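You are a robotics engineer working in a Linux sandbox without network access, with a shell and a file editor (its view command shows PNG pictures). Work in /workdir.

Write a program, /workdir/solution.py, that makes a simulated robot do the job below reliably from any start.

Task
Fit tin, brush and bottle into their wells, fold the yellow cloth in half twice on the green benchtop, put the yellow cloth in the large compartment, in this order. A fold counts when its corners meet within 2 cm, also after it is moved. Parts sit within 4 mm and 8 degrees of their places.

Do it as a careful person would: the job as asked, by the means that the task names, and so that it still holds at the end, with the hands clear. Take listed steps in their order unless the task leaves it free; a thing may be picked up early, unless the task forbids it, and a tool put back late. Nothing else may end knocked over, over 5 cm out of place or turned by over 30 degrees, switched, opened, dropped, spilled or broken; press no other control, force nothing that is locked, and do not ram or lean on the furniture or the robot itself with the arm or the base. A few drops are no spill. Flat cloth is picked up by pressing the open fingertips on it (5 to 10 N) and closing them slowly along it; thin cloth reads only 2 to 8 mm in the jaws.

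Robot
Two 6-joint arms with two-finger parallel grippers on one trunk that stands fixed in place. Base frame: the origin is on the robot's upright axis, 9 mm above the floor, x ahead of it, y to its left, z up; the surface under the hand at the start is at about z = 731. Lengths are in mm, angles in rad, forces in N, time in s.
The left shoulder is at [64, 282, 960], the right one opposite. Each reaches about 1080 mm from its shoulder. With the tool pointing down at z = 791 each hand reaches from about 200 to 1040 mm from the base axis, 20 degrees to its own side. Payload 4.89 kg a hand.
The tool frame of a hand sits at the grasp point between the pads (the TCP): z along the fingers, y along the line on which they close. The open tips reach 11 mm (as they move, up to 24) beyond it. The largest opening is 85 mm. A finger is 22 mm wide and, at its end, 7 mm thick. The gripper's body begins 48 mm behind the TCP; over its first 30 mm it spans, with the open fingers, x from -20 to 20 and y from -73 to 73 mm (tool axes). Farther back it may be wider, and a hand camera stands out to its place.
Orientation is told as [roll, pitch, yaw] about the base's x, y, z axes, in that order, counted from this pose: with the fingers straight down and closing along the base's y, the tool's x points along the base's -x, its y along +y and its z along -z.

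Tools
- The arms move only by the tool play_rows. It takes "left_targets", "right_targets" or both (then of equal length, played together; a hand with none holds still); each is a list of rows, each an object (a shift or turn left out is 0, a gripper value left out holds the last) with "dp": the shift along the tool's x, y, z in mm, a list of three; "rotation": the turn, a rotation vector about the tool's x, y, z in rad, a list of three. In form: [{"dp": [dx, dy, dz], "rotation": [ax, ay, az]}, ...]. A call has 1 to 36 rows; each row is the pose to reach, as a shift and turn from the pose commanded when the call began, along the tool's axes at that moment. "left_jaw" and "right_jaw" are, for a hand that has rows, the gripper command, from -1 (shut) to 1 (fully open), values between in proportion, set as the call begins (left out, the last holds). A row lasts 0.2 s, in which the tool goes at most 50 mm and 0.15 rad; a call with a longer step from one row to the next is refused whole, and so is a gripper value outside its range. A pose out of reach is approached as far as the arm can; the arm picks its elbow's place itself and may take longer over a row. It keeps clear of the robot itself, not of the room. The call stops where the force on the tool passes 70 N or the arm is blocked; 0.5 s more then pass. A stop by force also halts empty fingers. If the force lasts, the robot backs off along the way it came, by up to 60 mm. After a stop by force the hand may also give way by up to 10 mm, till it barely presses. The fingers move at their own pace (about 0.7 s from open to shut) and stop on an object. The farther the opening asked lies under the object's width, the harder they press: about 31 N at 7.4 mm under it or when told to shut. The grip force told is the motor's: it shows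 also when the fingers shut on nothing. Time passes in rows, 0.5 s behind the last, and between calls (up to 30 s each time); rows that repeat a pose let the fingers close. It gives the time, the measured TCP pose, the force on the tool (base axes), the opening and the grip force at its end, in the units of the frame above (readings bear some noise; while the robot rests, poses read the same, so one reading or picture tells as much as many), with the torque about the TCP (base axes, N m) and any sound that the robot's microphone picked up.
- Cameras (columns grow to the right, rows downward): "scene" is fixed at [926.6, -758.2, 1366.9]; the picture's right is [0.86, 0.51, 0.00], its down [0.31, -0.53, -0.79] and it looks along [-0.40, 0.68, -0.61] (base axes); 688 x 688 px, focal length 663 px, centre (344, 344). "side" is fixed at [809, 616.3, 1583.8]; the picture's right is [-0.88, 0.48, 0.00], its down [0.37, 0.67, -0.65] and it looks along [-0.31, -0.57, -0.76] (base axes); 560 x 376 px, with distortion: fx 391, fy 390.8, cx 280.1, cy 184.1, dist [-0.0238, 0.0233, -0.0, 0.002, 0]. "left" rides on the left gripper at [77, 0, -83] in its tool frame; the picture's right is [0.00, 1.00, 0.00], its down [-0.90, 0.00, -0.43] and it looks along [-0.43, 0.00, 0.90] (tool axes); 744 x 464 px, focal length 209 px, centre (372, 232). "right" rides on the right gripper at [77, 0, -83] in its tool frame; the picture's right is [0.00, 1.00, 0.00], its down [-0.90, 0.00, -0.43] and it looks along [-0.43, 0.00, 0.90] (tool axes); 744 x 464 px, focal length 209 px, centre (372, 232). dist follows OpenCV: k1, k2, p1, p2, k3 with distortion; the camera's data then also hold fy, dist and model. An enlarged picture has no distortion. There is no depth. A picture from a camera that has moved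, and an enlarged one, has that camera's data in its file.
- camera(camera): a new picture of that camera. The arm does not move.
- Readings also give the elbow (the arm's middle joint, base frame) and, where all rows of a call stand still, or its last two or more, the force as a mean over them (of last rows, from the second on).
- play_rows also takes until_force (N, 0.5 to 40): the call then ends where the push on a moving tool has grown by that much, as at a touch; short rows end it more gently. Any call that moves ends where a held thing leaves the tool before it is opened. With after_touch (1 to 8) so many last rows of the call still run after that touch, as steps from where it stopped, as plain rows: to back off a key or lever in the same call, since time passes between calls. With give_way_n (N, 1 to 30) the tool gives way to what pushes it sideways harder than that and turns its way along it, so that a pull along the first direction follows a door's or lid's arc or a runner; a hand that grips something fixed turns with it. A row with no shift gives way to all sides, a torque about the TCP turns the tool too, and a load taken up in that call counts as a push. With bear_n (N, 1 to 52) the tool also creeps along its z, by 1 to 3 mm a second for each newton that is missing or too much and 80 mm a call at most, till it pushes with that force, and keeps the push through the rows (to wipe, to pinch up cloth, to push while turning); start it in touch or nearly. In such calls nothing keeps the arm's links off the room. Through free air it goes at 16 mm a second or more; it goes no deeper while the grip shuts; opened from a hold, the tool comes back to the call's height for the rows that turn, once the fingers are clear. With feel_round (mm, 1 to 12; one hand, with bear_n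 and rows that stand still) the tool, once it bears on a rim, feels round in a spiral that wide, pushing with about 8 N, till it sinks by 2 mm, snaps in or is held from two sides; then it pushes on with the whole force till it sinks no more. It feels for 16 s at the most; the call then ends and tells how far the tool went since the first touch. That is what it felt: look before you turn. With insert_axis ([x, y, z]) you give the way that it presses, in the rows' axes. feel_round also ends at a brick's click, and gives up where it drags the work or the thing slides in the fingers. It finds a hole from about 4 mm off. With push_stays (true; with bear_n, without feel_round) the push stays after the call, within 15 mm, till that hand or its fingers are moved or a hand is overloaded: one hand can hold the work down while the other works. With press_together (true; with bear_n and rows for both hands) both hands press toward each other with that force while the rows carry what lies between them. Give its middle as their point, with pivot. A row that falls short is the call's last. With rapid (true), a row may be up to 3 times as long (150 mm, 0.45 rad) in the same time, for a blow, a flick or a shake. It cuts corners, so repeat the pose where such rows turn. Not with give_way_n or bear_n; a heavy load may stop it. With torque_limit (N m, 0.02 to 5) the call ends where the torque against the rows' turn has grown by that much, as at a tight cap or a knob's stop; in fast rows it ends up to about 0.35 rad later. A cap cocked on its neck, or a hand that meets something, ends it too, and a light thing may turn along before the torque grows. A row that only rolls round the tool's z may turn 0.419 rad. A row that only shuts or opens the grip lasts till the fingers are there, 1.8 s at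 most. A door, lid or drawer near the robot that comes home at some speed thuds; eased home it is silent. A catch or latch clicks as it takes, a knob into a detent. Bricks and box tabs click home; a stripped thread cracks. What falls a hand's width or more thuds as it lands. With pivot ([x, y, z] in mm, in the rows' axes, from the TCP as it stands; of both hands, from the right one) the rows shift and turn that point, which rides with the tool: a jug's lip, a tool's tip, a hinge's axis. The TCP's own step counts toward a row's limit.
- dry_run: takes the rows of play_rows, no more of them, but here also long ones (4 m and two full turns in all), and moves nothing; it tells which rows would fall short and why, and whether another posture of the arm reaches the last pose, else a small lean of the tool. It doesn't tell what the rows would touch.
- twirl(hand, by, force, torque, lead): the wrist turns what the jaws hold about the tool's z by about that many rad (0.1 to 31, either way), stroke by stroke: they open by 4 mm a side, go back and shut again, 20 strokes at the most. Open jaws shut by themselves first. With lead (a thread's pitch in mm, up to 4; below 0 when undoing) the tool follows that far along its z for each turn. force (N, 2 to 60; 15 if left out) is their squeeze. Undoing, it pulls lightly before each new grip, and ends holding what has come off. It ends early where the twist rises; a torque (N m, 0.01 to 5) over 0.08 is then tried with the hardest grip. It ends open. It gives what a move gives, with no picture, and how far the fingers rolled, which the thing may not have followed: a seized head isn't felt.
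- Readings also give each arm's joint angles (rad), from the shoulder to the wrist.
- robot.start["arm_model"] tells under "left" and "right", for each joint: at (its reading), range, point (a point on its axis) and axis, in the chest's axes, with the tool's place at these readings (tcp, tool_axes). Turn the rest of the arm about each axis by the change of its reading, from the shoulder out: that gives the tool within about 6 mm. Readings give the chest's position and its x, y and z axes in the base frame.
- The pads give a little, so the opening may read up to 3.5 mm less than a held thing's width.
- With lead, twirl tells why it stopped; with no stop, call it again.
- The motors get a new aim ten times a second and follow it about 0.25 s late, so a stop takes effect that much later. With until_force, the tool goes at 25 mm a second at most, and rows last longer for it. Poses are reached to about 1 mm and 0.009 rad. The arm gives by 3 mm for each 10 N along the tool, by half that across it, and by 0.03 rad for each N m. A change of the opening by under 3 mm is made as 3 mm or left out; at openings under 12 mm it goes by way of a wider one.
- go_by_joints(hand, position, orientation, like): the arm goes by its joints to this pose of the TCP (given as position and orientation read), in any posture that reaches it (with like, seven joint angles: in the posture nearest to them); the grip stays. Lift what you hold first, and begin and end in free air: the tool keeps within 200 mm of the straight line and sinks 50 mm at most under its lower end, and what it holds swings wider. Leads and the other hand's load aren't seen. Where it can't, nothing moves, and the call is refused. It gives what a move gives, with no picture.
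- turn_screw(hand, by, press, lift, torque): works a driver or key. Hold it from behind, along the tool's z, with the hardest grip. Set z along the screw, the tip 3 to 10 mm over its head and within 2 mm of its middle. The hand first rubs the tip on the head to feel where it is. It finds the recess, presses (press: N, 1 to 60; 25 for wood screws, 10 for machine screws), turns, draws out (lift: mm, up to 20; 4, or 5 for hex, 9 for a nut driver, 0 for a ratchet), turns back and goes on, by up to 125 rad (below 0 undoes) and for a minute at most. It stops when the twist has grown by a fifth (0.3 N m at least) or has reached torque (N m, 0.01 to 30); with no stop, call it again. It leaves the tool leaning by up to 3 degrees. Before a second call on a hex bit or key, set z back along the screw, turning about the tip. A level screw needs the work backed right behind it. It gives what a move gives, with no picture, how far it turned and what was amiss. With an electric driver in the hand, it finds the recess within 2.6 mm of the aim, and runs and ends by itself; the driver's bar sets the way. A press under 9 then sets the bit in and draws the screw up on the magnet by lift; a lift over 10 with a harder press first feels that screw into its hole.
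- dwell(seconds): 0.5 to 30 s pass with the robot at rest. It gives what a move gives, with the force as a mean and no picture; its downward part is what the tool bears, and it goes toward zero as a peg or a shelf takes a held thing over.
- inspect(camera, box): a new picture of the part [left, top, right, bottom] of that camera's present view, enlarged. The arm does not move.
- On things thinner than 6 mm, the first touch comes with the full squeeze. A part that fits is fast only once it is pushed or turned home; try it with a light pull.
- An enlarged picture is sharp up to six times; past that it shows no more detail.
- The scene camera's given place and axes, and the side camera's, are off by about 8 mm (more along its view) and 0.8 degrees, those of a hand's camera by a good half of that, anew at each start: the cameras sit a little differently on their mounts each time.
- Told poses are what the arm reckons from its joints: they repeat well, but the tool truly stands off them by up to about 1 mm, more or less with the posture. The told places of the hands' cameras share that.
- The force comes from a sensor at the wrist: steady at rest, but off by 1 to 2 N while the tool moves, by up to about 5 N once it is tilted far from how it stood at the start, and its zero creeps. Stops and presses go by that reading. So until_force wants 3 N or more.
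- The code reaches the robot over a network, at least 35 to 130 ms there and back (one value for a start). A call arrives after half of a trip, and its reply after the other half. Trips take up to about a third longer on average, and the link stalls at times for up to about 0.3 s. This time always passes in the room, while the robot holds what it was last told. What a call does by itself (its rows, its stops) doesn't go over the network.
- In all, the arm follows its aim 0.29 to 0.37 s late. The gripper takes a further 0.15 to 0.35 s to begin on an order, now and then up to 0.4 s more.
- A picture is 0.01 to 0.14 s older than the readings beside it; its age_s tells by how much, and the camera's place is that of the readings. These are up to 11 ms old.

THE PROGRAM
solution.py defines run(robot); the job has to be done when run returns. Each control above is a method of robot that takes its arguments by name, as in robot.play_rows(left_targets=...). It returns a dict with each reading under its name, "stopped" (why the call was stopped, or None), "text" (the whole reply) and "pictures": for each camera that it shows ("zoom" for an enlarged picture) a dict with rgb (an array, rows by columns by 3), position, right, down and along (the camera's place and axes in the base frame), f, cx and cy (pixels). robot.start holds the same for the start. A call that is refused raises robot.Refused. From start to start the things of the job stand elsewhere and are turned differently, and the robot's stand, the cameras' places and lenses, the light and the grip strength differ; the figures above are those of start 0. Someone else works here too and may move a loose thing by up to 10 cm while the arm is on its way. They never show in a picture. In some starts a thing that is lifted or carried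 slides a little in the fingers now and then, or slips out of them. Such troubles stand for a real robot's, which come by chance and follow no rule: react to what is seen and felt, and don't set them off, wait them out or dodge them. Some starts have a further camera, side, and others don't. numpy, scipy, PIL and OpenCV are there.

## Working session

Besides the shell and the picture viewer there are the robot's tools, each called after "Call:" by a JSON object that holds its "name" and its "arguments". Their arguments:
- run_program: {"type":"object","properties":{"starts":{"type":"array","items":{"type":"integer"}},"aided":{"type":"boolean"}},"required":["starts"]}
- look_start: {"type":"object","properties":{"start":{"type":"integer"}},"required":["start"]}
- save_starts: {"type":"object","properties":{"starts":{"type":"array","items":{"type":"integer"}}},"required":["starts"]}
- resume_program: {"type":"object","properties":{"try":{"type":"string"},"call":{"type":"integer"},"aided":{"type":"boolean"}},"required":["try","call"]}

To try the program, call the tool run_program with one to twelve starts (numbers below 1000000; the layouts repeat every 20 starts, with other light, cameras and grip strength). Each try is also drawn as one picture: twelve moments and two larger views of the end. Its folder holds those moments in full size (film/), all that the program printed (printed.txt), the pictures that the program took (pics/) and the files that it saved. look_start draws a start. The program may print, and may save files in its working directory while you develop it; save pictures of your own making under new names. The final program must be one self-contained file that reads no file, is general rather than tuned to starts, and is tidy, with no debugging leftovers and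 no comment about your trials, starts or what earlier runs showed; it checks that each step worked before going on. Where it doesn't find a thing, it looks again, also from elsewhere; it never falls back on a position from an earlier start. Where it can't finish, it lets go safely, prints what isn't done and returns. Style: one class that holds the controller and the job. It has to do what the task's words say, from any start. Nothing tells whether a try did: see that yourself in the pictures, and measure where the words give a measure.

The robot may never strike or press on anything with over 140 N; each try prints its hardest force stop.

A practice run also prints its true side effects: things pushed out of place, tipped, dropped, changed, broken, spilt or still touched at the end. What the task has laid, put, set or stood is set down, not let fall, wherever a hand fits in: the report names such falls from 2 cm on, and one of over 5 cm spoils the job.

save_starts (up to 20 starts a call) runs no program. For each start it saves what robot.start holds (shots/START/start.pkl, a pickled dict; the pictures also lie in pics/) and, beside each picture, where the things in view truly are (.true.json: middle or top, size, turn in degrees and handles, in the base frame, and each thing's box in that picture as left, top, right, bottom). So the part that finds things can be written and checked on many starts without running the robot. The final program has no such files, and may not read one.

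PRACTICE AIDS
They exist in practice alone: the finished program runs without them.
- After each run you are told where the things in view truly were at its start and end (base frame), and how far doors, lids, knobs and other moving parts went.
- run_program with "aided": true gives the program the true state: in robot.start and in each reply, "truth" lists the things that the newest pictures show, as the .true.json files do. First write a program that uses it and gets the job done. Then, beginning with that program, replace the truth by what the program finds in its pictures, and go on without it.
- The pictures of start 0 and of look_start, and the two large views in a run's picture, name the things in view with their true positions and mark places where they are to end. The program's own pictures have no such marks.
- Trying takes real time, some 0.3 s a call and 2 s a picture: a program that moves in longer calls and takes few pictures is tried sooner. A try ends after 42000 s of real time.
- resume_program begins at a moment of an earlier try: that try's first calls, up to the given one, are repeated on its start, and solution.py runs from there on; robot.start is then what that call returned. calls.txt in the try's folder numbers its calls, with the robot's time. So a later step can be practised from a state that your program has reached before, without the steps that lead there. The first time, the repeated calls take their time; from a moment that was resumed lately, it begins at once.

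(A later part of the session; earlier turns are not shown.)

```bash
cd /workdir && cat src/30_survey.py src/40_parts.py
```

```text
    # ---------------------------------------------------- bench and box

    def survey(self):
        """Finds the bench, its height and the box, and calibrates both hand cameras on the box."""
        lookouts = {hand: pose((500, SIDE[hand] * 260), self.bench_z + 330, 0.0, (0.15, 0)) for hand in HANDS}
        self.move(lookouts, jaws={hand: OPEN for hand in HANDS}, rest=1)
        views = [self.look(hand) for hand in HANDS]
        self.map_bench(views)
        self.feel_bench(views)
        self.map_bench(views)
        self.box = self.search("the box", self.spot_box, views, "right")
        self.travel("right", self.vantage("right", self.box[:2], 330), OPEN, rest=1)
        self.box = self.search("the box", self.spot_box, [self.look("right")], "right")
        for hand in ("right", "left"):
            if not any(self.calibrate(hand) for _ in range(3)):
                raise RuntimeError(f"the {hand} camera could not be calibrated")
        self.map_bench([self.calibrated(view) for view in views])
        self.take_stock()

    def bare_bench(self, views):
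        plans = [self.plan_view(view, (750, 0), (550, 1000), self.bench_z, 4.0) for view in views]
        bare = np.any([self.tints(colours)["bench"] for colours, _ in plans], axis=0)
        return ndimage.binary_opening(bare, iterations=2), plans[0][1]

    def map_bench(self, views):
        bare, points = self.bare_bench(views)
        patches = self.blobs(ndimage.binary_erosion(bare, iterations=2), points, least=130000)
        if not patches:
            raise RuntimeError("the green benchtop was not found")
        self.bench = cv2.convexHull(patches[0])[:, 0]

    def feel_bench(self, views):
        """Finds the bench's height by touching it in its widest bare area."""
        bare, points = self.bare_bench(views)
        room = ndimage.distance_transform_edt(bare) * (norm(points - self.arm_base("right")) < 820)
        spot = points[np.unravel_index(room.argmax(), room.shape)]
        self.travel("right", pose(spot, self.bench_z + 100, self.arm_bearing("right", spot)), opening=0)
        if not self.touch_down("right", self.bench_z - 20, step=5):
            raise RuntimeError("the benchtop was not felt")
        self.bench_z = self.where("right")[2] - tip_length(self.opening("right"))
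        self.rise("right", 130)

    def search(self, name, spot, views=(), first="left"):
        """What `spot` finds in the given views or, failing that, in new ones from all over the bench."""
        for view in views:
            found = spot(view)
            if found is not None:
                return found
        for x, y, yaw in ((400, 250, 0), (650, 200, 0), (480, 480, 0), (700, 0, 1.2), (700, 400, -1.2)):
            for hand in (first, OTHER[first]):
                self.travel(hand, self.vantage(hand, vec(x, SIDE[hand] * y), 400, yaw), OPEN, rest=1)
                found = spot(self.look(hand))
                if found is not None:
                    return found
        raise RuntimeError(f"{name} was not found")

    def spot_box(self, view):
        """The rough place of the insert: a pale warm rectangle with the dark compartment beside it."""
        z = self.bench_z + INSERT_HEIGHT
        colours, points = self.plan_view(view, *BENCH_AREA, z, 2.0)
        tints = self.tints(colours)
        for patch in self.blobs(tints["warm"] & ~tints["dark"], points, least=7000):
            middle, short, long = extent(patch)
            if not (62 < norm(short) < 105 and 175 < norm(long) < 240):
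                continue
            for angle in (bearing(short), bearing(-short)):
                place = vec(*middle, angle)
                floor = self.plan_view(view, placed((-120, 0), place), 40, z, 4.0)[0]
                if self.tints(floor)["dark"].mean() > 0.6 and not self.tints(floor)["bench"].mean() > 0.2:
                    return place
        return None

    def insert_outline(self):
        wells = [self.outline(part["well_half"], (0, part["well"]), inward=True)
                 for name, part in PARTS.items() if name not in self.seated]
        return np.vstack([self.outline(INSERT_HALF)] + wells)

    def look_at_insert(self, hand):
        return self.look(hand, self.insert_top(25), self.bench_z + INSERT_HEIGHT)

    def fit_insert(self, view, rough):
        image, z = view["image"][..., 0], self.bench_z + INSERT_HEIGHT
        starts = [self.fit_outline(view, image, self.outline(INSERT_HALF), rough, z, (14, 6))[:2],
                  self.fit_outline(view, image, self.insert_outline(), rough, z, (7,))[:2]]
        return max((self.fit_outline(view, image, self.insert_outline(), *start, (3, 2)) for start in starts),
                   key=lambda fit: fit[3])

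    def calibrate(self, hand):
        """Finds how the camera sits on the hand from views of the insert with the wrist turned."""
        views = []
        for twist, height in ((-1.5, 290), (0.0, 330), (1.5, 290), (0.0, 190)):
            yaw = self.arm_bearing(hand, self.box) + twist
            near = hand == "right"
            self.travel(hand, self.vantage(hand, self.box[:2], height + (0 if near else 70), yaw,
                                           spare=25 if near else 70), OPEN, rest=2)
            views.append(self.look_at_insert(hand))
        z, outline = self.bench_z + INSERT_HEIGHT, self.insert_outline()
        start = guess = np.append(np.zeros(6), self.box)
        box_trust = vec(0.01, 0.01, 1.0) if hand == "right" else vec(3.0, 3.0, 300.0)
        trust = np.concatenate([[0.6] * 3, [300.0] * 3, box_trust])
        for _ in range(2):
            edges = [self.fit_insert(self.calibrated(view), guess[6:])[2] for view in views]

            def errors(x):
                return np.concatenate([self.edge_errors(self.remounted(dict(view, **view["told"]), x[:6]),
                                                        found, outline, x[6:], z)
                                       for view, found in zip(views, edges)])

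            def weighed(x):
                misses = errors(x)
                return np.append(misses / np.sqrt(np.hypot(1, misses / 0.4)), trust * (x - start) * 0.3)

            guess = least_squares(weighed, guess, x_scale=[1, 1, 1, 0.005, 0.005, 0.005, 1, 1, 0.01]).x
            self.mount[hand] = guess[:6]
        if np.median(abs(errors(guess)).reshape(len(views), -1), axis=1).max() > 0.8:
            self.mount[hand] = np.zeros(6)
            self.box = self.search("the box", self.spot_box, [self.look(hand)], "right")
            return False
        if hand == "right":
            self.box = guess[6:]
        return True

    def measure_box(self):
        """Measures the box afresh from above its insert."""
        for _ in range(4):
            yaw = self.easy_yaw("right", self.box, self.box[2])
            self.travel("right", self.vantage("right", self.box[:2], 240, yaw), OPEN, rest=2)
            view = self.look_at_insert("right")
            place, z, _, share = self.fit_insert(view, self.box)
            if share > 0.5 and abs(z - self.bench_z - INSERT_HEIGHT) < 4:
                self.box = place
                return
            self.box = self.search("the box", self.spot_box, [self.look("right")], "right")
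        raise RuntimeError("the box could not be measured")


    # ------------------------------------------------------- finding the parts

    def box_outline(self, margin=0.0):
        return placed(rectangle(np.add(BOX_HALF, margin)) + BOX_MIDDLE, self.box)

    def insert_top(self, margin=0.0):
        return placed(rectangle(np.add(INSERT_HALF, margin)), self.box)

    def well(self, name):
        return vec(*placed((0, PARTS[name]["well"]), self.box), self.box[2] + np.pi / 2)

    def ground(self, xy):
        """The height of the insert, the compartment's floor or the bench, whichever lies at xy."""
        if depth_inside(self.insert_top(3), xy) > 0:
            return INSERT_HEIGHT
        return FLOOR_HEIGHT if depth_inside(self.box_outline(), xy) > 0 else 0.0

    def cloth_patches(self, colours, points, share):
        """The outlines of the large patches on the bench that are at least `share` as yellow as the yellowest."""
        tints = self.tints(colours)
        warm = tints["warm"] & ~tints["red"] & self.region(self.bench, points) & ~self.region(self.insert_top(2), points)
        levels = np.sort(tints["yellowness"][warm & ~tints["dark"]])[::-1]
        count = int(5000 / (points[1, 0, 0] - points[0, 0, 0]) ** 2)
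        if len(levels) <= count:
            return []
        yellow = warm & (tints["yellowness"] > share * max(levels[count], 0.42))
        return self.blobs(ndimage.binary_opening(yellow), points, least=5000)

    def shows_lid(self, colours, points):
        return bool(self.blobs(self.tints(colours)["red"] & self.region(self.bench, points), points, least=500))

    def part_mask(self, name, colours, points):
        """The cells of a part's colour. The tin has a red lid and a pale bottom; the brush's wood is
        warm like cloth and insert, but redder."""
        tints = self.tints(colours)
        if name == "tin":
            return tints["red" if self.shows_lid(colours, points) else "pale"]
        if name == "bottle":
            return tints["blue"]
        wood = tints["warm"] & (tints["redness"] < 0.66) & (norm(points - self.places["tin"][:2]) > 30)
        insert = self.region(self.insert_top(8), points)
        wood &= ~insert | (tints["redness"] > np.percentile(np.append(tints["redness"][wood & insert], 1), 40) + 0.06)
        for patch in self.cloth_patches(colours, points, 0.72):
            wood &= ~ndimage.binary_dilation(self.region(patch, points), iterations=2)
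        return wood

    def spot_part(self, name, view, near=None):
        """The rough place of a part in a view, by its colour and shape. It has to show clearly, and the
        more so beside the cloth, unless it is looked for `near` the place where it should be."""
        part, cell = PARTS[name], 2.0
        middle, half, foot, best = (*BENCH_AREA, 0, 0.58) if near is None else (near[:2], 150, self.ground(near), 0.3)
        colours, points = self.plan_view(view, middle, half, self.bench_z + foot + part["outline_z"], cell)
        mask, on_bench = self.part_mask(name, colours, points), self.region(self.bench, points)
        if near is None and name == "brush":
            tints = self.tints(colours)
            patches = ndimage.label(tints["warm"] & on_bench)[0]
            stands_free = np.bincount(patches.ravel())[patches] * cell ** 2 < 7000
            mask = mask * np.where(stands_free, 1.0, 0.8 * (tints["redness"] > 0.9 * tints["yellowness"]))
        allowed = ndimage.binary_erosion(on_bench, iterations=10)
        allowed &= ~self.tints(self.plan_view(view, middle, half, self.bench_z + foot, cell)[0])["bench"]
        offsets, found = np.dstack(np.mgrid[-28:29, -28:29]) * cell, None
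        for angle in np.arange(0, np.pi, np.pi / 18) if name == "brush" else (0.0,):
            beyond = (abs(turned(offsets, -angle)) - part["half"]).max(axis=-1) if name == "brush" \
                else norm(offsets) - part["half"][0]
            inner, ring = beyond < -1, (beyond > 3) & (beyond < 12)
            score = cv2.filter2D(np.float32(mask), -1, inner / inner.sum() - 0.9 * ring / ring.sum()) * allowed
            if score.max() > best:
                best, found = score.max(), vec(*points[np.unravel_index(score.argmax(), score.shape)], angle)
        return found

    def search_part(self, name, views=()):
        self.places[name] = self.search("the " + name, lambda view: self.spot_part(name, view), views)

    def take_stock(self):
        """Notes from above where the loose parts and the crumpled cloth lie."""
        self.travel("left", self.vantage("left", vec(450, 130), 450, 0.0), OPEN, rest=1)
        views = [self.look("left")]
        self.heap = self.search("the cloth", self.spot_cloth, views)[::4]
        for name in PARTS:
            self.search_part(name, views)

    def obstacles(self, but):
        """Points [x, y, height] along the rims of everything on the bench but one part."""
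        rims = [(resampled(self.box_outline(), 8), INSERT_HEIGHT), (resampled(self.insert_top(), 8), INSERT_HEIGHT),
                (self.heap, HEAP_HEIGHT)]
        for name, part in PARTS.items():
            shape = self.outline((max(part["half"][0], part["width"] / 2), part["width"] / 2))[:, :2]
            if name in self.seated:
                rims.append((placed(shape, self.well(name)), INSERT_HEIGHT - WELL_DEPTH + part["height"]))
            elif name != but:
                rims.append((placed(shape, self.places[name]), part["height"]))
        return np.vstack([np.column_stack([points, np.full(len(points), height)]) for points, height in rims])

    def finger_room(self, name, xy, yaw):
        """The least gap between the open hand, about to take a part, and the things around it."""
        things = self.obstacles(name)
        over_tips = things[:, 2] - self.ground(xy) - PARTS[name]["tips"]
        hand_half = np.column_stack([np.full(len(things), 14.0),
                                     PARTS[name]["width"] / 2 + np.interp(over_tips, [15, 60], [18, 42])])
        beyond = abs(turned(things[:, :2] - xy, -yaw)) - hand_half
        return beyond.max(axis=1)[over_tips > -3].min(initial=35.0)

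    def grasp_yaw(self, hand, name, place):
        if name == "brush":
            return self.easy_yaw(hand, place, place[2])
        straight = self.arm_bearing(hand, place)
        return straight + max(np.arange(-1.5, 1.6, 0.15),
                              key=lambda twist: self.finger_room(name, place[:2], straight + twist) - 3 * abs(twist))

    def look_at_part(self, hand, name, place):
        return self.look(hand, rectangle((65, 65)) + place[:2], self.bench_z + self.ground(place) + PARTS[name]["outline_z"])

    def locate(self, name):
        """Brings the camera of a hand that can take a part straight over it. Gives that hand."""
        for attempt in range(9):
            rough = self.places[name]
            hand = "right" if self.spare_reach("right", pose(rough, self.bench_z + 135)) > 25 else self.handier(rough)
            self.travel(hand, self.vantage(hand, rough[:2], 215 + self.ground(rough), self.grasp_yaw(hand, name, rough), 5),
                        OPEN, rest=2)
            self.places[name] = self.spot_part(name, self.look(hand), rough)
            if self.places[name] is not None and norm((self.places[name] - rough)[:2]) < 12:
                return hand
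            if self.places[name] is None or attempt % 3 == 2:
                self.search_part(name)
        raise RuntimeError(f"the {name} could not be located")

    def fit_part(self, name, view, rough, foot):
        """The exact place of a part that stands upright at the height `foot`, or None if it does not."""
        part, image = PARTS[name], view["image"]
        shade = image[..., 2] - image[..., 0] if name == "bottle" else image[..., 0] - image[..., 1]
        expected = self.bench_z + foot + part["outline_z"]
        place, z, _, share = self.fit_outline(view, shade, self.outline(part["half"]), rough, expected, (8, 4, 2))
        return place if share > 0.82 and abs(z - expected) < 5 else None

    def lying_place(self, name, view, rough):
        """For a part that has fallen over, where to grip it and the direction of its foot; else None."""
        colours, points = self.plan_view(view, rough[:2], 60, self.bench_z + self.ground(rough) + 22, 1.0)
        if name == "tin":
            return None if self.shows_lid(colours, points) else vec(*rough[:2], self.grasp_yaw(view["hand"], name, rough))
        patches = self.blobs(self.part_mask(name, colours, points), points, least=120)
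        if name == "bottle" and len(patches) > 1:
            label, cap = (extent(patch)[0] for patch in patches[:2])
            return vec(*(label + 0.25 * (cap - label)), bearing(label - cap))
        if name == "brush" and self.ground(rough) == 0:
            across = heading(rough[2] + np.pi / 2)
            along, aside = np.moveaxis(turned(points - rough[:2], -rough[2]), -1, 0)
            brown = self.tints(colours)["warm"] & (colours.max(axis=-1) < 0.7)
            bristles = aside[brown & (abs(along) < 25) & (abs(aside) < 28)]
            if len(bristles) > 350:
                return vec(*rough[:2], bearing(np.copysign(1, bristles.mean()) * across))
        return None

    # ------------------------------------------------------- fitting the parts

    def holds(self, hand):
        return self.asked[hand] == 0 and self.opening(hand) > 15

    def holds_squarely(self, hand, name):
        return self.holds(hand) and abs(self.opening(hand) + 1 - PARTS[name]["width"]) < 3.5

    def take(self, hand, name, view, grasp, shape):
        """Grips a part at the place `grasp`, unless a last look shows that it no longer lies as it did in
        `view`. Tells whether it is held."""
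        ground, width = self.bench_z + self.ground(grasp), shape["width"]
        opening = min(width + 16, OPEN)
        over = pose(grasp, ground + shape["height"] + 14 + tip_length(opening), grasp[2])
        self.move({hand: [at_height(over, self.where(hand)[2]), at_height(over, over[2] + 20)]}, jaws={hand: opening})
        self.settle(hand, over)
        was, now = (self.plan_view(seen, grasp[:2], 45, ground + shape["outline_z"], 1.0) for seen in (view, self.look(hand)))
        if self.tints(now[0])["bench"][self.part_mask(name, *was)].mean() > 0.3:
            return False
        if not self.touch_down(hand, ground + shape["tips"] + tip_length(width), force=6):
            self.grip({hand: 0}, rows=6)
        if not self.holds(hand) and shape["height"] < 40:
            self.nudge(hand, name, grasp)
        return self.holds(hand)

    def nudge(self, hand, name, place):
        """Presses on a low part that could not be gripped and draws it away from what is in the fingers' way."""
        things = self.obstacles(name)[:, :2]
        way = max(map(heading, np.arange(0, 2 * np.pi, 0.4)), key=lambda d: norm(things - place[:2] - 8 * d).min())
        self.rise(hand, 100, step=20)
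        self.grip({hand: 0})
        self.touch_down(hand, self.bench_z + 40)
        self.move({hand: self.where(hand) + pose(35 * way, 0)}, step=5, bear_n=4)
        self.rise(hand, 130)

    def let_go(self, hand):
        self.grip({hand: min(self.opening(hand) + 11, OPEN)})
        self.move({hand: drawn_back(self.where(hand), 60)}, step=20)

    def clear_height(self, name, start, end):
        """How high a carried part's foot has to be on the way from start to end."""
        things = self.obstacles(name)
        share = np.clip((things[:, :2] - start) @ (end - start) / max(norm(end - start) ** 2, 1), 0, 1)
        distance = norm(things[:, :2] - start - share[:, None] * (end - start))
        below = np.interp(distance, [60, 61, 110, 111], [0, 45, 70, 500])
        return max((things[:, 2] - below).max(), 0) + CARRYING_HEIGHT

    def lowest_way(self, hand, name, goal):
        """The poses that carry a part to over `goal` as near the bench as the things on it allow."""
        start = self.where(hand)
        routes = [[start, goal]]
        for share in (0.0, 0.3, 0.6, 0.85, 1.0):
            for aside in (-180, -110, 110, 180):
                via = start + (goal - start) * share
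                via[:2] += aside * turned(unit((goal - start)[:2]), np.pi / 2)
                if depth_inside(self.bench, via) > 70 and self.spare_reach(hand, via) > 30:
                    routes.append([start, via, goal])

        def lifted(route):
            stops = np.vstack([route[0]] + [np.linspace(a, b, int(norm((b - a)[:2]) / 30) + 2)[1:]
                                            for a, b in zip(route, route[1:])])
            legs = [self.clear_height(name, a[:2], b[:2]) for a, b in zip(stops, stops[1:])]
            stops[:, 2] = goal[2] + np.maximum(legs[:1] + legs, legs + legs[-1:])
            return stops

        return min(map(lifted, routes), key=lambda way: np.sum((way[:, 2] - goal[2] + 10) ** 2))

    def carry(self, hand, name, goal):
        """Carries a part to over `goal`, a pose at which its foot would stand on the bench. Before it is
        raised over anything, the hand feels whether it has slid down. Tells whether it got there."""
        way = self.lowest_way(hand, name, goal)
        low = way[:, 2] < goal[2] + CARRYING_HEIGHT + 1
        for i, leg in enumerate(np.split(way, np.flatnonzero(low[:-1] & ~low[1:]) + 1)):
            if i and self.touch_down(hand, goal[2] + 5):
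                return False
            if not (self.move({hand: leg}, step=30, until_force=8) and self.holds(hand)):
                return False
        return True

    def bare_spot(self, name, near, hands, room):
        """The spot nearest to `near` that these hands reach and that has `room` around it."""
        things = self.obstacles(name)[:, :2]

        def merit(xy):
            reach = min(self.spare_reach(hand, pose(xy, self.bench_z + 135)) for hand in hands)
            free = min(norm(things - xy).min(), depth_inside(self.bench, xy), -depth_inside(self.box_outline(), xy))
            return min(reach, free, room) - 0.02 * norm(xy - near[:2])

        return max((vec(x, y) for x in range(360, 900, 25) for y in range(-600, 400, 25)), key=merit)

    def set_aside(self, hand, name, standing):
        """Sets a held part on a bare spot that the right hand reaches. At the height `standing` of the
        hand, its foot is about level with the bench."""
        here = self.where(hand)
        spot = self.bare_spot(name, here, {hand, "right"}, 110)
        yaw = self.easy_yaw(hand, spot, self.arm_bearing("right", spot)) if name == "brush" else here[3]
        self.carry(hand, name, pose(spot, standing, yaw))
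        if self.holds(hand):
            self.touch_down(hand, standing - 25)

    def stand_up(self, hand, name, view, lying):
        """Takes a fallen part to a bare spot and turns it upright there."""
        shape, straight = FALLEN[name], self.arm_bearing(hand, lying)
        grasp = vec(*lying[:2], straight + np.clip(wrap(lying[2] - straight), -2.9, 2.9))
        if not self.take(hand, name, view, grasp, shape):
            return
        spot, to_pads = self.bare_spot(name, lying, [hand], 160), tip_length(shape["width"]) - 9

        def leaning(height, lean):
            return drawn_back(pose(spot, self.bench_z + height, yaw, lean * heading(yaw)), to_pads)

        for yaw in self.arm_bearing(hand, spot) + SIDE[hand] * vec(2.2, 2.7, -2.8, -2.4, 1.7):
            turn = [leaning(40, 0.5), leaning(52, 0.5 - np.pi / 2)]
            down = leaning(12, 0.45 - np.pi / 2)
            if self.can_move({hand: [leaning(60, 0)] + turn + [down, drawn_back(down, 70), leaning(130, 0)]}):
                break
        arrived = self.carry(hand, name, leaning(15, 0))
        for _ in range(shape["turns"] if arrived else 0):
            self.touch_down(hand, self.bench_z + 15)
            height = drawn_back(self.where(hand), -to_pads)[2] - self.bench_z
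            self.grip({hand: min(shape["width"] + 8, OPEN)})
            self.move({hand: leaning(height + 2, 0.5)}, until_force=15)
            self.grip({hand: 0})
            self.move({hand: turn}, until_force=15)
        if self.holds(hand):
            self.touch_down(hand, self.bench_z + 15)
        self.places[name] = vec(*self.fingertips(hand)[:2], yaw)
        self.let_go(hand)

    def lower_into_well(self, name, standing):
        """Brings the part in the right hand to its well and lowers it in; failing that, sets it down again."""
        well = self.well(name)
        goal = pose(well, standing, self.easy_yaw("right", well, well[2]))
        on_rim = standing + INSERT_HEIGHT
        if self.carry("right", name, goal):
            self.settle("right", at_height(goal, on_rim + 12))
            self.touch_down("right", on_rim - WELL_DEPTH - 4, step=2.5)
            if self.where("right")[2] > on_rim - 3 and self.holds_squarely("right", name):
                self.grip({"right": 0}, bear_n=8, feel_round=4)
            if self.where("right")[2] > on_rim - 3 and self.holds_squarely("right", name):
                self.set_aside("right", name, self.where("right")[2] - INSERT_HEIGHT + 5)
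        elif self.holds("right"):
            self.touch_down("right", standing - 4)

    def sits_in_well(self, name):
        well, foot = self.well(name), INSERT_HEIGHT - WELL_DEPTH
        yaw = self.easy_yaw("right", well, well[2])
        self.travel("right", self.vantage("right", well[:2], 215 + foot, yaw), OPEN, rest=2)
        place = self.fit_part(name, self.look_at_part("right", name, well), well, foot)
        return place is not None and norm((place - well)[:2]) < 2.5

    def fit_into_well(self, name):
        part = PARTS[name]
        for _ in range(12):
            self.measure_box()
            if norm((self.places[name] - self.well(name))[:2]) < 25 and self.sits_in_well(name):
                self.seated.append(name)
                return
            hand = self.locate(name)
            rough = self.places[name]
            view, foot = self.look_at_part(hand, name, rough), self.ground(rough)
            exact = self.fit_part(name, view, rough, foot)
            lying = self.lying_place(name, view, rough) if exact is None or name == "tin" else None
            place, askew = rough if exact is None else exact, exact is None and foot > 0
            if lying is not None:
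                self.stand_up(hand, name, view, lying)
            elif self.take(hand, name, view, vec(*place[:2], self.grasp_yaw(hand, name, place)),
                           dict(part, tips=5.0) if askew else part):
                standing = self.where(hand)[2] - foot
                if hand == "right" and not askew and self.holds_squarely(hand, name):
                    self.lower_into_well(name, standing)
                else:
                    self.set_aside(hand, name, standing + askew * WELL_DEPTH)
                self.places[name] = self.where(hand)[[0, 1, 3]]
                self.let_go(hand)
        raise RuntimeError(f"the {name} would not go into its well")
```

```bash
cd /workdir && cat src/50_spread.py
```

```text
    # ------------------------------------------------------ spreading the cloth

    def choose_stage(self):
        """The place for the spread cloth: on the bench, clear of the box and in reach of both hands."""
        angle, half = wrap(bearing(extent(self.bench)[2]) - np.pi / 2, np.pi), CLOTH_SIDE / 2

        def merit(stage):
            square = placed(rectangle((half, half)), stage)
            on_bench = min(depth_inside(self.bench, corner) for corner in square)
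            off_box = -max(depth_inside(square, point) for point in resampled(self.box_outline(), 20))
            reach = min(self.spare_reach(hand, self.tip_pose(placed((ahead, SIDE[hand] * 130), stage), 0, 0, lean))
                        for hand in HANDS for ahead, lean in ((half, (0, 0)), (-half, LAYING_LEAN * heading(angle))))
            reach = min(reach, self.spare_reach("left", self.tip_pose(placed((half - RIDGE_INSET, 0), stage), 0, 0)))
            return 3 * min(on_bench - 30, 0) + min(2 * (off_box - 100), 0.1 * (100 - off_box)) + min(reach, 60)

        places = [vec(*turned((x, y), angle), angle) for x in range(400, 760, 10) for y in range(-200, 300, 20)]
        self.stage = max(places, key=merit)

    def stage_corners(self):
        return placed(rectangle((CLOTH_SIDE / 2, CLOTH_SIDE / 2)), self.stage)

    def spot_cloth(self, view, area=BENCH_AREA, cell=2.0, share=0.5):
        """The cloth's outline in a view."""
        patches = self.cloth_patches(*self.plan_view(view, *area, self.bench_z + 3, cell), share)
        if not patches:
            return None
        return resampled(ndimage.gaussian_filter1d(resampled(patches[0], 1.0), 1.5, axis=0, mode="wrap"), 2.0)

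    def see_cloth(self, expected):
        """The cloth's outline from above, and that view; `expected` holds points around which it should lie."""
        for _ in range(6):
            middle, short, long = extent(expected)
            hand = "left" if self.has_cloth("right") else self.handier(middle)
            period = np.pi if norm(long) > norm(short) + 60 else np.pi / 2
            self.travel(hand, self.vantage(hand, middle, np.clip(norm(short) + 170, 330, 500),
                                           self.easy_yaw(hand, middle, bearing(short), period)), OPEN, rest=2)
            view = self.look(hand)
            expected = outline = self.spot_cloth(view)
            if outline is None:
                expected = self.search("the cloth", self.spot_cloth)
                continue
            pixels = self.project(view, outline, self.bench_z) / view["centre"]
            if pixels.min() > 0.03 and pixels[:, 0].max() < 1.97 and pixels[:, 1].max() < 1.02:
                view = self.look(hand, outline + 30 * unit(outline - outline.mean(axis=0)), self.bench_z)
                sharper = self.spot_cloth(view, area_around(outline, 25), 1.0, share=0.2)
                return outline if sharper is None else sharper, view
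        raise RuntimeError("the cloth could not be seen whole")

    @staticmethod
    def bends(outline, reach):
        """How far the outline turns left at each point, and its outward direction, over `reach` points."""
        ahead, behind = unit(np.roll(outline, -reach, axis=0) - outline), unit(outline - np.roll(outline, reach, axis=0))
        return wrap(bearing(ahead.T) - bearing(behind.T)), unit(turned(ahead + behind, -np.pi / 2))

    def cloth_tips(self, outline):
        """The outline's points that could be corners: index and how much each looks like a true one."""
        fine, middle, wide = (self.bends(outline, reach)[0] for reach in (5, 12, 22))
        sharpness = fine + middle
        peaks = (sharpness == ndimage.maximum_filter1d(sharpness, 25, mode="wrap")) & (middle > 0.6)
        likeness = -abs(middle - 1.6) - 0.6 * abs(wide - 1.6) - 1.5 * np.maximum(1.3 - fine, 0)
        return [(index, likeness[index]) for index in np.flatnonzero(peaks)]

    def hold_pairs(self, outline, stalled):
        """Pairs of outline points to lift the cloth by, those first that look like the ends of one hem.
        If the last pair has left the work `stalled`, it comes late."""
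        tips, pairs, count = self.cloth_tips(outline), [], len(outline)
        notches = np.maximum(-self.bends(outline, 6)[0] - 0.15, 0) / 6
        for first, first_likeness in tips:
            for second, second_likeness in tips:
                between = np.arange(first, first + (second - first) % count) % count
                length = 2.0 * len(between)
                hem = np.interp(length - CLOTH_SIDE, [-150, -40, -8, 15, 70], [-1.5, -0.6, 0, 0, -1.5])
                hem = max(hem - notches[between].sum(), -2)
                repeated = all(norm(outline[[first, second]] - spot).min() < 60 for spot in self.let_go_at)
                if 140 < norm(outline[first] - outline[second]) < CLOTH_SIDE + 40:
                    pairs.append((first_likeness + second_likeness + hem - repeated * (3 if stalled else 0.7), first, second))
        return [list(pair[1:]) for pair in sorted(pairs, reverse=True)]

    def wall_distance(self, xy):
        """How far a point is from the box's walls and its insert."""
        return min(abs(depth_inside(self.box_outline(), xy)), -depth_inside(self.insert_top(), xy))

    def pinch_pose(self, hand, point, outward, inset, away_from=None):
        """The pose whose jaws close across the cloth's rim at a point, or None if the hand cannot work there."""
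        xy, across = point - inset * outward, turned(outward, np.pi / 2)
        yaw = self.easy_yaw(hand, xy, bearing(across))
        if away_from is not None and norm(away_from - xy) < 230 and heading(yaw) @ unit(away_from - xy) < -0.2:
            yaw = self.easy_yaw(hand, xy, yaw + np.pi, 2 * np.pi)
        q = self.reaching(hand, xy, 0, yaw, across=across)
        clear = self.wall_distance(xy) > 45 and depth_inside(self.bench, xy) > 15
        return q if clear and self.spare_reach(hand, q) > 10 and abs(q[3] - yaw) < 0.01 else None

    def approaches(self, grips):
        near = all(norm((self.where(hand) - q)[:3]) < 60 for hand, q in grips.items())
        return {hand: ([] if near else self.way_to(hand, drawn_back(q, 100))) + [drawn_back(q, 35)]
                for hand, q in grips.items()}

    def press_on(self, grips, gap, force):
        """Sets the fingertips down at these poses and presses them on the cloth."""
        self.withdraw(*(hand for hand in HANDS if hand not in grips))
        self.move(self.approaches(grips), jaws=dict.fromkeys(grips, gap))
        self.move({hand: drawn_back(q, 6) for hand, q in grips.items()}, step=5, until_force=5)
        self.grip(dict.fromkeys(grips, gap), rows=6, bear_n=force)

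    def pinch(self, grips, gap, force=7):
        """Presses the open fingertips on the cloth and shuts them. Gives the hands that hold it."""
        self.press_on(grips, gap, force)
        if force > 7:
            self.grip(dict.fromkeys(grips, 20), bear_n=force)
            self.grip(dict.fromkeys(grips, 20), rows=6, bear_n=5)
        if not self.grip(dict.fromkeys(grips, 0), rows=7, bear_n=min(force, 7)):
            self.grip(dict.fromkeys(grips, 0), bear_n=min(force, 7))
        return [hand for hand in grips if self.has_cloth(hand)]

    def has_cloth(self, hand, thinnest=1.0):
        return self.asked[hand] == 0 and thinnest < self.opening(hand) < 30

    def way_off(self, hand):
        """Poses that draw the fingers back and up, straightening the hand where that eases the arm."""
        q = drawn_back(self.where(hand), 50)
        ways = [[pose(q, q[2], q[3], share * q[4:]), pose(q, max(q[2], self.bench_z + 130), q[3], share ** 4 * q[4:])]
                for share in (1.0, 0.8)]
        return max(ways, key=lambda way: min(self.spare_reach(hand, way[-1]), 60))

    def draw_off(self, hands):
        self.move({hand: self.way_off(hand) for hand in hands}, step=17)

    def release(self, hands):
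        """Opens the jaws a little and draws the fingers off the cloth."""
        self.grip(dict.fromkeys(hands, 24))
        self.draw_off(hands)

    def trail(self, hand, start, end, height):
        """Draws the cloth in one hand from over start down to end, and lets go."""
        yaw = self.where(hand)[3]
        self.move({hand: [self.reaching(hand, self.fingertips(hand)[:2], height, yaw),
                          self.reaching(hand, start, height, yaw), self.reaching(hand, end, 14, yaw)]}, step=25)
        self.release([hand])

    def give_up_hold(self):
        """Lets go with both hands. Cloth that still hangs from a hand is trailed over the stage."""
        holding = [hand for hand in HANDS if self.has_cloth(hand) and self.fingertips(hand)[2] > 50][:1]
        self.release([hand for hand in HANDS if hand not in holding])
        for hand in holding:
            self.withdraw(OTHER[hand])
            self.trail(hand, placed((0, -SIDE[hand] * 160), self.stage), placed((0, SIDE[hand] * 200), self.stage), 380)

    def lay_out(self):
        """Lifts the cloth by two corners, draws it taut, and lays it on the stage. Tells whether it was laid."""
        splay = np.pi / 4
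        half, start = CLOTH_SIDE / 2, {hand: self.fingertips(hand)[:2] for hand in HANDS}
        swing = wrap(self.stage[2] + np.pi / 2 - bearing(start["left"] - start["right"]))
        yaws = {hand: self.where(hand)[3] + swing for hand in HANDS}

        def holding(hand, width, ahead, height, laid=0.0, last_lean=0.0):
            yaw = yaws[hand] + wrap(self.stage[2] + np.pi / 2 - yaws[hand], np.pi) - SIDE[hand] * laid * splay
            lean = (1 - laid) * vec(0, -SIDE[hand] * splay) + laid * last_lean * heading(-SIDE[hand] * splay)
            return self.reaching(hand, placed((ahead, SIDE[hand] * width / 2), self.stage), height, yaw,
                                 turned(lean, self.stage[2]))

        slack = max(norm(start["left"] - start["right"]) - 10, 150)
        far = half + next((more for more in (90, 70, 50)
                           if all(norm(holding(hand, slack, half + more, 335)[4:]) < 0.95 for hand in HANDS)), 25)
        if self.move({hand: [self.reaching(hand, start[hand], 130, self.where(hand)[3]),
                             holding(hand, slack, far, 335)] for hand in HANDS}, step=25, rest=2):
            self.move({hand: holding(hand, CLOTH_SIDE + 50, far, 335) for hand in HANDS}, step=5, until_force=3)
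        taut = norm(self.fingertips("left") - self.fingertips("right"))
        if taut > CLOTH_SIDE + 40 or not all(map(self.has_cloth, HANDS)):
            return False
        stops = [(far + share * (25 - half - far), height, laid) for share, height, laid in SPREADING_WAY]
        for lean in LAYING_LEAN * vec(1, 0.85, 0.7, 0.45, 0):
            paths = {hand: [holding(hand, taut - 8, *stop, lean) for stop in stops] for hand in HANDS}
            if self.can_move({hand: path + [drawn_back(path[-1], 50)] for hand, path in paths.items()}):
                break
        if not self.move(paths, step=25):
            return False
        self.let_go_at = [self.fingertips(hand)[:2] for hand in HANDS]
        self.release(HANDS)
        return True

    def lift_and_lay(self, points, outwards):
        """Takes the cloth at two points of its rim and lays it out. Tells whether the hands got there."""
        self.withdraw(*HANDS)
        for order in (1, -1):
            leftward = heading(self.stage[2] + np.pi / 2)
            chosen = dict(zip(HANDS, np.argsort(-points @ leftward)[::order]))
            grips = {hand: self.pinch_pose(hand, points[i], outwards[i], 14, points[1 - i]) for hand, i in chosen.items()}
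            if (unit(points[chosen["left"]] - points[chosen["right"]]) @ leftward > -0.35
                    and all(q is not None for q in grips.values()) and self.can_move(self.approaches(grips))):
                break
        else:
            return False
        self.let_go_at = points
        if len(self.pinch(grips, 44)) < 2 or not self.lay_out():
            self.give_up_hold()
        return True

    def loosen(self, outline, stalled):
        """One attempt at opening up the crumpled cloth. Gives points around which it lies afterwards."""
        outward, pairs = self.bends(outline, 14)[1], self.hold_pairs(outline, stalled)
        for pair in pairs[:1] if norm(outline.mean(axis=0) - self.stage[:2]) > 140 else pairs[:6]:
            if self.lift_and_lay(outline[pair], outward[pair]):
                return self.stage_corners()
        return self.fetch(outline, pairs[0] if pairs else range(0, len(outline), 10))

    def fetch(self, outline, choices):
        """Drags the cloth onto the stage by the chosen point that leads the way."""
        outward, middle = self.bends(outline, 14)[1], outline.mean(axis=0)
        way = unit(self.stage[:2] - middle)
        for index in sorted(choices, key=lambda i: -outline[i] @ way) + list(np.argsort(-outline @ way)[::8]):
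            for hand in sorted(HANDS, key=lambda h: norm(self.arm_base(h) - outline[index])):
                grip = self.pinch_pose(hand, outline[index], outward[index], 14)
                if grip is not None:
                    end = self.stage[:2] + 130 * way
                    if self.pinch({hand: grip}, 44):
                        self.trail(hand, end - 30 * way, end, 25)
                        return outline + 0.6 * (end - outline[index])
                    self.release([hand])
                    return outline
        raise RuntimeError("the cloth lies out of reach")

    def cloth_corners(self, outline, turn=0.0):
        """The corners (near right, far right, far left, near left, on a stage turned by `turn`) of the
        quadrilateral whose sides fit the outline, and how far the outline strays from it at the most."""
        corners = np.float64(cv2.boxPoints(cv2.minAreaRect(contour(outline))))
        corners = corners[np.argsort(wrap(bearing((corners - corners.mean(axis=0)).T) - self.stage[2] - turn))]
        for _ in range(2):
            normals, offsets = [], []
            for start, end in zip(corners, np.roll(corners, -1, axis=0)):
                along, across = turned(outline - start, -bearing(end - start)).T
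                on_side = (abs(along / norm(end - start) - 0.5) < 0.42) & (abs(across) < 45)
                if on_side.sum() < 10:
                    return corners, np.inf
                dx, dy, x, y = cv2.fitLine(contour(outline[on_side]), cv2.DIST_HUBER, 0, 0.01, 0.01)[:, 0]
                normals.append((-dy, dx))
                offsets.append(dx * y - dy * x)
            corners = np.array([np.linalg.lstsq([normals[i - 1], normals[i]], [offsets[i - 1], offsets[i]], rcond=None)[0]
                                for i in range(4)])
        strays = [abs(depth_inside(corners, point)) for point in outline]
        return corners, max(strays + [abs(depth_inside(outline, corner)) for corner in corners])

    def iron(self, strokes):
        """Flattens curled hems. A stroke is a start and a direction: one fingertip pins the cloth at
        the start while the opening jaws push the other along."""
        grips = {}
        for hand, (start, outward) in strokes.items():
            across = turned(outward, np.pi / 2)
            grips[hand] = self.reaching(hand, start, 0, self.easy_yaw(hand, start, bearing(across)), 0.03 * outward, across)
        if len(grips) > 1 and not self.can_move(self.approaches(grips)):
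            for hand in grips:
                self.iron({hand: strokes[hand]})
            return
        self.press_on(grips, 0, force=10)
        for opening in range(10, 71, 10):
            sink = min(tip_length(opening) - tip_length(opening - 10), 0)
            self.move({hand: self.where(hand) + pose(5 * outward, sink) for hand, (_, outward) in strokes.items()},
                      jaws=dict.fromkeys(grips, opening), rest=1, bear_n=10)
        self.move({hand: [self.where(hand) + pose(-2 * outward, 8), self.where(hand) + pose(-12 * outward, 26)]
                   for hand, (_, outward) in strokes.items()}, step=8, jaws=dict.fromkeys(grips, 52), rest=1)
        self.draw_off(grips)

    def on_stage(self, corners):
        return (norm(corners - self.stage_corners()).max() < 85
                and all(self.wall_distance(corner) > 45 and depth_inside(self.bench, corner) > 0 for corner in corners))

    def curl(self, hand, corner, outward):
        """How high the spread cloth stands up at a far corner, seen from two places, plus how far it falls short of it."""
        heights, sight_lines = np.arange(0, 30, 0.5), []
        for inward, height in ((170, 150), (0, 260)):
            eye = corner - turned((0, SIDE[hand] * inward), self.stage[2])
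            self.travel(hand, self.vantage(hand, eye, height, self.stage[2]), OPEN, rest=2)
            view = self.look(hand, rectangle((70, 70)) + corner - 30 * outward, self.bench_z)
            outline = self.spot_cloth(view, (corner, 150), 1.0, share=0.2)
            if outline is None:
                return np.inf
            tip = outline[outline @ outward > (outline @ outward).max() - 1.5].mean(axis=0)
            sight_lines.append(self.on_plane(view, self.project(view, tip, self.bench_z + 3), self.bench_z + heights))
        return heights[norm(sight_lines[0] - sight_lines[1]).argmin()] - depth_inside(outline, corner)

    def spread(self, expected, leeway):
        """Works the cloth until it lies flat on the stage. Gives its corners, or None if it would not.
        As each pinch leaves a crease, the leeway for curled corners grows with each new start."""
        ironed, relaid, area = np.full(4, np.inf), 0, 0.0
        for _ in range(36):
            outline = self.see_cloth(expected)[0]
            area, last_area = cv2.contourArea(contour(outline)), area
            if self.ground(outline.mean(axis=0)) > 0:
                return None
            corners, stray = self.cloth_corners(outline)
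            misfit = abs(norm(corners - np.roll(corners, 1, axis=0)) - CLOTH_SIDE - 4)
            bluntness = np.array([-depth_inside(outline, corner) for corner in corners])
            tips = outline[[norm(outline - corner).argmin() for corner in corners]]
            diagonals = unit(corners - corners.mean(axis=0))
            if stray < 60 and misfit.max() < 16 and self.on_stage(corners):
                if (stray < 12 + leeway and bluntness.max() < (6 if np.isinf(ironed[0]) else 8 + leeway)
                        and all(self.curl(hand, corners[i], diagonals[i]) < MOST_CURL + leeway / 2
                                for hand, i in zip(HANDS, (2, 1)))):
                    return corners
                curled = np.flatnonzero((bluntness > 6) & (bluntness < ironed - 3))
                for i in curled:
                    outward = unit(unit(corners[i] - tips[i]) + diagonals[i])
                    self.iron({self.handier(corners[i]): (corners[i] - max(60, 2 * bluntness[i] + 18) * outward, outward)})
                if len(curled):
                    expected, ironed = corners, bluntness
                    continue
                leeway += 2.0
            expected, ironed = self.stage_corners(), np.full(4, np.inf)
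            if stray < 60 and all(misfit < (20, 80, 16, 80)):
                relaid += 1
                hem = [1, 2] if relaid % 4 else [0, 1]  # a rolled hem opens when it hangs lengthwise
                if self.lift_and_lay(tips[hem], diagonals[hem]):
                    continue
            expected = self.loosen(outline, stalled=abs(area - last_area) < 3500)
        return None

    def shake_out(self):
        """Lifts the cloth by its top layer, so that it falls open, and trails it across the stage."""
        for _ in range(4):
            outline = self.see_cloth(self.stage_corners())[0]
            middle = outline.mean(axis=0)
            open_corner = self.cloth_corners(outline)[0][3 if self.ground(middle) > 0 else 2]
            spots = np.vstack([middle + share * (outline[::8] - middle) for share in (0.2, 0.4, 0.6, 0.8)])
            spot = max(spots, key=lambda xy: min(self.wall_distance(xy) - 15, depth_inside(outline, xy), 35)
                       - 0.02 * norm(xy - open_corner))
            hand = self.handier(spot)
            yaw = self.easy_yaw(hand, spot, self.box[2] + np.pi / 4)
            if self.wall_distance(spot) > 38 and self.pinch({hand: self.reaching(hand, spot, self.ground(spot), yaw)}, 50):
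                self.trail(hand, placed((0, -SIDE[hand] * 120), self.stage), placed((0, SIDE[hand] * 180), self.stage), 400)
                return
            self.release([hand])
```

```bash
cd /workdir && cat src/60_fold.py src/90_job.py
```

```text
    # ------------------------------------------------------- folding the cloth

    def choose_ridge(self):
        """The place where the cloth's midline is laid: it points away from the robot, with the halves to its
        left. It lies between the arms, as near as bench and box allow."""
        def merit(ridge):
            on_bench = min(depth_inside(self.bench, corner) for corner in placed(HALVED, ridge))
            off_box = min(self.wall_distance(point) for point in resampled(placed(HALVED, ridge), 40))
            return 5 * min(on_bench - 8, 0) + 3 * min(off_box - 110, 0) - norm(ridge[:2] - (625, 70))

        self.ridge = max((vec(x, y, 0.08) for x in range(625, 780, 5) for y in range(30, 200, 10)), key=merit)

    def halving_paths(self, corners):
        """For each hand the poses that pinch its end of the cloth's midline, lift it and lay it down."""
        right, left = corners[:2].mean(axis=0), corners[2:].mean(axis=0)
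        half = norm(left - right) / 2 - RIDGE_INSET
        lifting = [vec(*(left + right) / 2, bearing(left - right), height, 0) for height in (0, 40, LAYING_WAY[0][1])]
        laying = [vec(*placed((0, aside), self.ridge), self.ridge[2], height, lean) for aside, height, lean in LAYING_WAY]
        stops = [*lifting, *np.linspace(lifting[-1], laying[0], 8)[1:-1], *laying]
        return {hand: [self.reaching(hand, placed((SIDE[hand] * (half + min(height, 2)), 0), place), height, place[2],
                                     turned((0, lean), place[2]), None if height else heading(place[2]))
                       for *place, height, lean in stops] for hand in HANDS}

    def quartering_paths(self, corners, held):
        """For each hand the poses of the second fold, when the right one holds the halved cloth at `held`."""
        crease = vec(*(corners[2] + corners[3]) / 2, bearing(corners[2] - corners[3]))
        corner, held = turned(np.array([corners[3], held]) - crease[:2], -crease[2])
        paths = {hand: [] for hand in HANDS}

        def add(hand, xy, height, yaw, lean):
            q = self.reaching(hand, placed(xy, crease), height, 0, turned(lean, crease[2]))
            paths[hand].append(pose(q, q[2], crease[2] + yaw, q[4:]))

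        for ahead, aside, height, lean, _, *shift, lift in SCOOPING_WAY:
            add("left", corner + (ahead, aside), height, -np.pi / 2, (lean, 0))
            add("right", held + shift, lift, 0, (0, LAYING_LEAN))
        grip = corner + FACE_GRIP
        for ahead, up, lean, roll, tilt in FOLDING_ARC:
            shift = {hand: (1 + ahead) / 2 * vec(*LANDING_SHIFT[hand]) for hand in HANDS}
            add("left", grip * (-ahead, 1) + shift["left"], -up * grip[0], -np.pi / 2, (lean, 0))
            add("right", held * (-ahead, 1) + shift["right"], -up * held[0], -roll, (0, tilt))
        return paths

    def carry_cloth(self, paths, legs):
        """Takes the cloth in both hands along legs (first pose, last pose, step) of their paths. Tells
        whether both held it all the way."""
        return all(all(map(self.has_cloth, HANDS))
                   and self.move({hand: path[first:last] for hand, path in paths.items()}, step, rest=2)
                   for first, last, step in legs) and all(map(self.has_cloth, HANDS))

    def halve(self, corners):
        """The first fold: pinches up the cloth's midline until both halves hang side by side, and lays
        them down together. The right hand keeps its hold. Tells whether they were laid."""
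        paths = self.halving_paths(corners)
        self.withdraw(*HANDS)
        self.pinch({hand: path[0] for hand, path in paths.items()}, 44)
        if not self.carry_cloth(paths, ((1, 2, 8), (2, -3, 20), (-3, None, 28))):
            return False
        self.release(["left"])
        return True

    def scoop(self, paths):
        """Takes both near open corners of the halved cloth into the left hand. Tells whether it has them."""
        gaps = [stop[4] for stop in SCOOPING_WAY]
        if not (self.has_cloth("right") and self.travel("left", paths["left"][0], gaps[0])):
            return False
        for i in range(1, len(gaps)):
            self.move({hand: path[i] for hand, path in paths.items()}, 5, {"left": gaps[i]}, until_force=20)
        self.grip({"left": 0})
        return self.has_cloth("left", TWO_LAYERS)

    def put_back(self, paths):
        """Lets the scooped corners slide off the left hand's lower finger."""
        self.grip({"left": 22})
        self.move({"left": [self.where("left") - pose(50 * heading(self.ridge[2]), 0), paths["left"][0] - pose((20, 0), 0)],
                   "right": [paths["right"][0]] * 2}, step=8)

    def quarter(self, leeway):
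        """The second fold, once the first has passed its check: with the near end of the crease in the right hand
        and the corners beside it in the left, turns that half over. Tells whether it was laid."""
        for _ in range(3):
            corners, flaw = self.judge_fold(ONCE_FOLDED, *self.see_cloth(placed(HALVED, self.ridge)))
            if flaw > leeway or norm(corners - placed(HALVED, self.ridge)).max() > 45:
                break
            paths = self.quartering_paths(corners, self.fingertips("right")[:2])
            if self.scoop(paths):
                return self.carry_cloth(paths, ((len(SCOOPING_WAY), None, 15),)) and self.has_cloth("left", TWO_LAYERS)
            if not self.has_cloth("right"):
                break
            self.put_back(paths)
        return False

    def pat(self, corners):
        """Presses the folded cloth's open corners flat, coming down on them from within."""
        tip, outward = corners[2], unit(corners[2] - corners[0])
        inset = next(inset for inset in range(7, 120) if self.wall_distance(tip - inset * outward) > 19)
        hand, ground = self.handier(tip), self.ground(tip - inset * outward)
        way = [self.reaching(hand, tip - (inset + more) * outward, ground + height, self.easy_yaw(hand, tip, bearing(outward)))
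               for more, height in ((30, 36), (2, 18), (0, 9))]
        self.travel(hand, way[0], 0)
        self.move({hand: way[1:]}, step=5, until_force=6)
        self.grip({hand: 0}, rows=8, bear_n=18)
        self.draw_off([hand])

    def layer_edges(self, view, outline):
        """Points along the edges of layers that show within the cloth's outline: thin straight lines
        that stand out from its weave."""
        cell = 0.5
        colours, points = self.plan_view(view, *area_around(outline, 5), self.bench_z + 3, cell)
        depth = ndimage.distance_transform_edt(self.region(outline, points)) * cell
        shade, inside = np.log(colours[..., 0] + colours[..., 1]), np.float32(depth > 2)
        smooth = cv2.GaussianBlur(shade * inside, (0, 0), 3) / (cv2.GaussianBlur(inside, (0, 0), 3) + 1e-6)
        offsets, lines = np.dstack(np.mgrid[-20:21, -20:21]) * cell, np.zeros(depth.shape, bool)
        for angle in np.arange(0, np.pi, np.pi / 18):
            across, along = np.moveaxis(turned(offsets, angle), -1, 0)
            bell = np.exp(-(across / 0.8) ** 2 / 2 - (along / 4.0) ** 2 / 2)
            strength = np.hypot(*(cv2.filter2D(inside * (shade - smooth), -1, np.float32(bell * wave(1.6 * across)))
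                                  for wave in (np.cos, np.sin)))
            lines |= strength > 6 * np.median(strength[depth > 4])
        edges = self.blobs(lines & (depth > 4), points, least=8)
        return np.vstack([outline] + [edge for edge in edges if cv2.minEnclosingCircle(edge)[1] > 8])

    def judge_fold(self, fold, outline, view, turn=0.0):
        """The folded cloth's corners, and by how much it fails at worst: in its shape, or in that
        a layer ends short of corners that are to meet."""
        corners, stray = self.cloth_corners(outline, turn)
        meeting, edges = corners[fold["meeting"]], self.layer_edges(view, outline)
        depths = np.array([depth_inside(corners, point) for point in edges])
        near = norm(edges[:, None] - meeting).min(axis=1) < 60
        misfit = abs(norm(np.roll(corners, -1, axis=0) - corners) - fold["sides"]).max()
        bluntness = max(-depth_inside(outline, corner) for corner in meeting)
        return corners, max(misfit - fold["tolerance"], stray - 26, bluntness - 12,
                            (depths * near).max() - MOST_SHORTFALL, depths.max() - 48)

    def fold_twice(self, expected, leeway):
        """Spreads the cloth and folds it. Gives the corners of the packet, or None if it came out badly."""
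        for _ in range(3):
            corners = self.spread(expected, 4 * leeway)
            if corners is None:
                return None
            if self.halve(corners):
                break
            self.give_up_hold()
            expected = self.stage_corners()
        laid = self.has_cloth("right") and self.quarter(leeway + BENCH_LEEWAY)
        self.give_up_hold()
        if not laid:
            return None
        corners, flaw = self.judge_fold(TWICE_FOLDED, *self.see_cloth(placed(np.maximum(HALVED, (0, -20)), self.ridge)))
        if flaw > leeway + BENCH_LEEWAY:
            return None
        self.pat(corners)
        return corners

    def draw_in(self, closed, outward):
        """Takes the folded cloth by its closed corner and draws it over the rim into the large compartment.
        Gives the place where it let go."""
        hold, middle = closed - 11 * outward, vec(*placed(COMPARTMENT_MIDDLE, self.box), self.box[2])
        yaw = self.easy_yaw("right", hold, bearing(outward), 2 * np.pi)
        way = [self.tip_pose(placed((ahead, aside), middle), height, yaw + wrap(self.box[2] + turn - yaw))
               for ahead, aside, height, turn in STOWING_WAY]
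        aside = turned(hold - middle[:2], -middle[2])[1]
        passed = sum(stop[1] > aside - 20 for stop in STOWING_WAY[:3])
        if self.pinch({"right": self.tip_pose(hold, self.ground(hold), yaw)}, 46):
            if self.move({"right": [self.tip_pose(hold, 48, yaw)] + way[passed:3]}, step=15):
                self.move({"right": way[3:]}, step=15, until_force=8)
        hold = self.fingertips("right")[:2]
        self.release(["right"])
        return hold

    def stow(self, corners, leeway):
        """Puts the folded cloth into the large compartment. Tells whether it lies there with its corners met."""
        closed, outward = corners[0], unit(corners[0] - corners[2])
        for _ in range(4):
            if self.wall_distance(closed - 11 * outward) < 32:
                break
            hold = self.draw_in(closed, outward)
            self.measure_box()
            outline, view = self.see_cloth(hold + turned(rectangle((80, 80)) + (-72, 72), self.box[2]))
            at_rim = self.on_plane(view, self.project(view, outline, self.bench_z + 3), self.bench_z + INSERT_HEIGHT)
            if abs(turned(at_rim - self.box[:2], -self.box[2]) - COMPARTMENT_MIDDLE).max() < COMPARTMENT_HALF - 1:
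                return self.judge_fold(TWICE_FOLDED, outline, view, np.pi / 2)[1] <= leeway
            closed = min((outline[i] for i, _ in self.cloth_tips(outline)), key=lambda tip: norm(tip - hold), default=hold)
            outward = unit(closed - outline.mean(axis=0))
        return False

    # ------------------------------------------------------------------- job

    def pack_cloth(self):
        """Folds and stows the cloth; one whose corners do not meet is opened and folded afresh."""
        self.choose_stage()
        self.choose_ridge()
        for attempt in range(12):
            leeway = min(attempt / 2, 4)
            corners = self.fold_twice(self.stage_corners() if attempt else self.heap, leeway)
            if corners is not None:
                self.measure_box()
                self.stowed = self.stow(corners, leeway)
                if self.stowed:
                    return
            self.shake_out()
        raise RuntimeError("the cloth's corners would not meet")

    def pack_parts(self):
        """Fits the parts that are not in their wells, in their order."""
        self.seated = [name for name in self.seated if self.sits_in_well(name)]
        for name in PARTS:
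            if name not in self.seated:
                self.fit_into_well(name)

    def clear_hands(self):
        """Sets down whatever is still held and takes both hands off the bench."""
        for hand in HANDS:
            if self.asked[hand] == 0 and self.opening(hand) > 1:
                self.touch_down(hand, self.bench_z + 25)
                self.let_go(hand)
        for hand in HANDS:
            self.withdraw(hand)

    def run(self):
        try:
            self.survey()
            self.pack_parts()
            self.pack_parts()  # a later part may have jolted an earlier one
            self.pack_cloth()
            self.pack_parts()
        except (RuntimeError, self.robot.Refused) as trouble:
            undone = [f"fitting the {name} into its well" for name in PARTS if name not in self.seated]
            undone += [] if self.stowed else ["folding the cloth twice", "putting it into the large compartment"]
            print(f"Stopped, as {trouble}. Not done: {', '.join(undone)}.")
        finally:
            self.clear_hands()


def run(robot):
    BootCareJob(robot).run()
```

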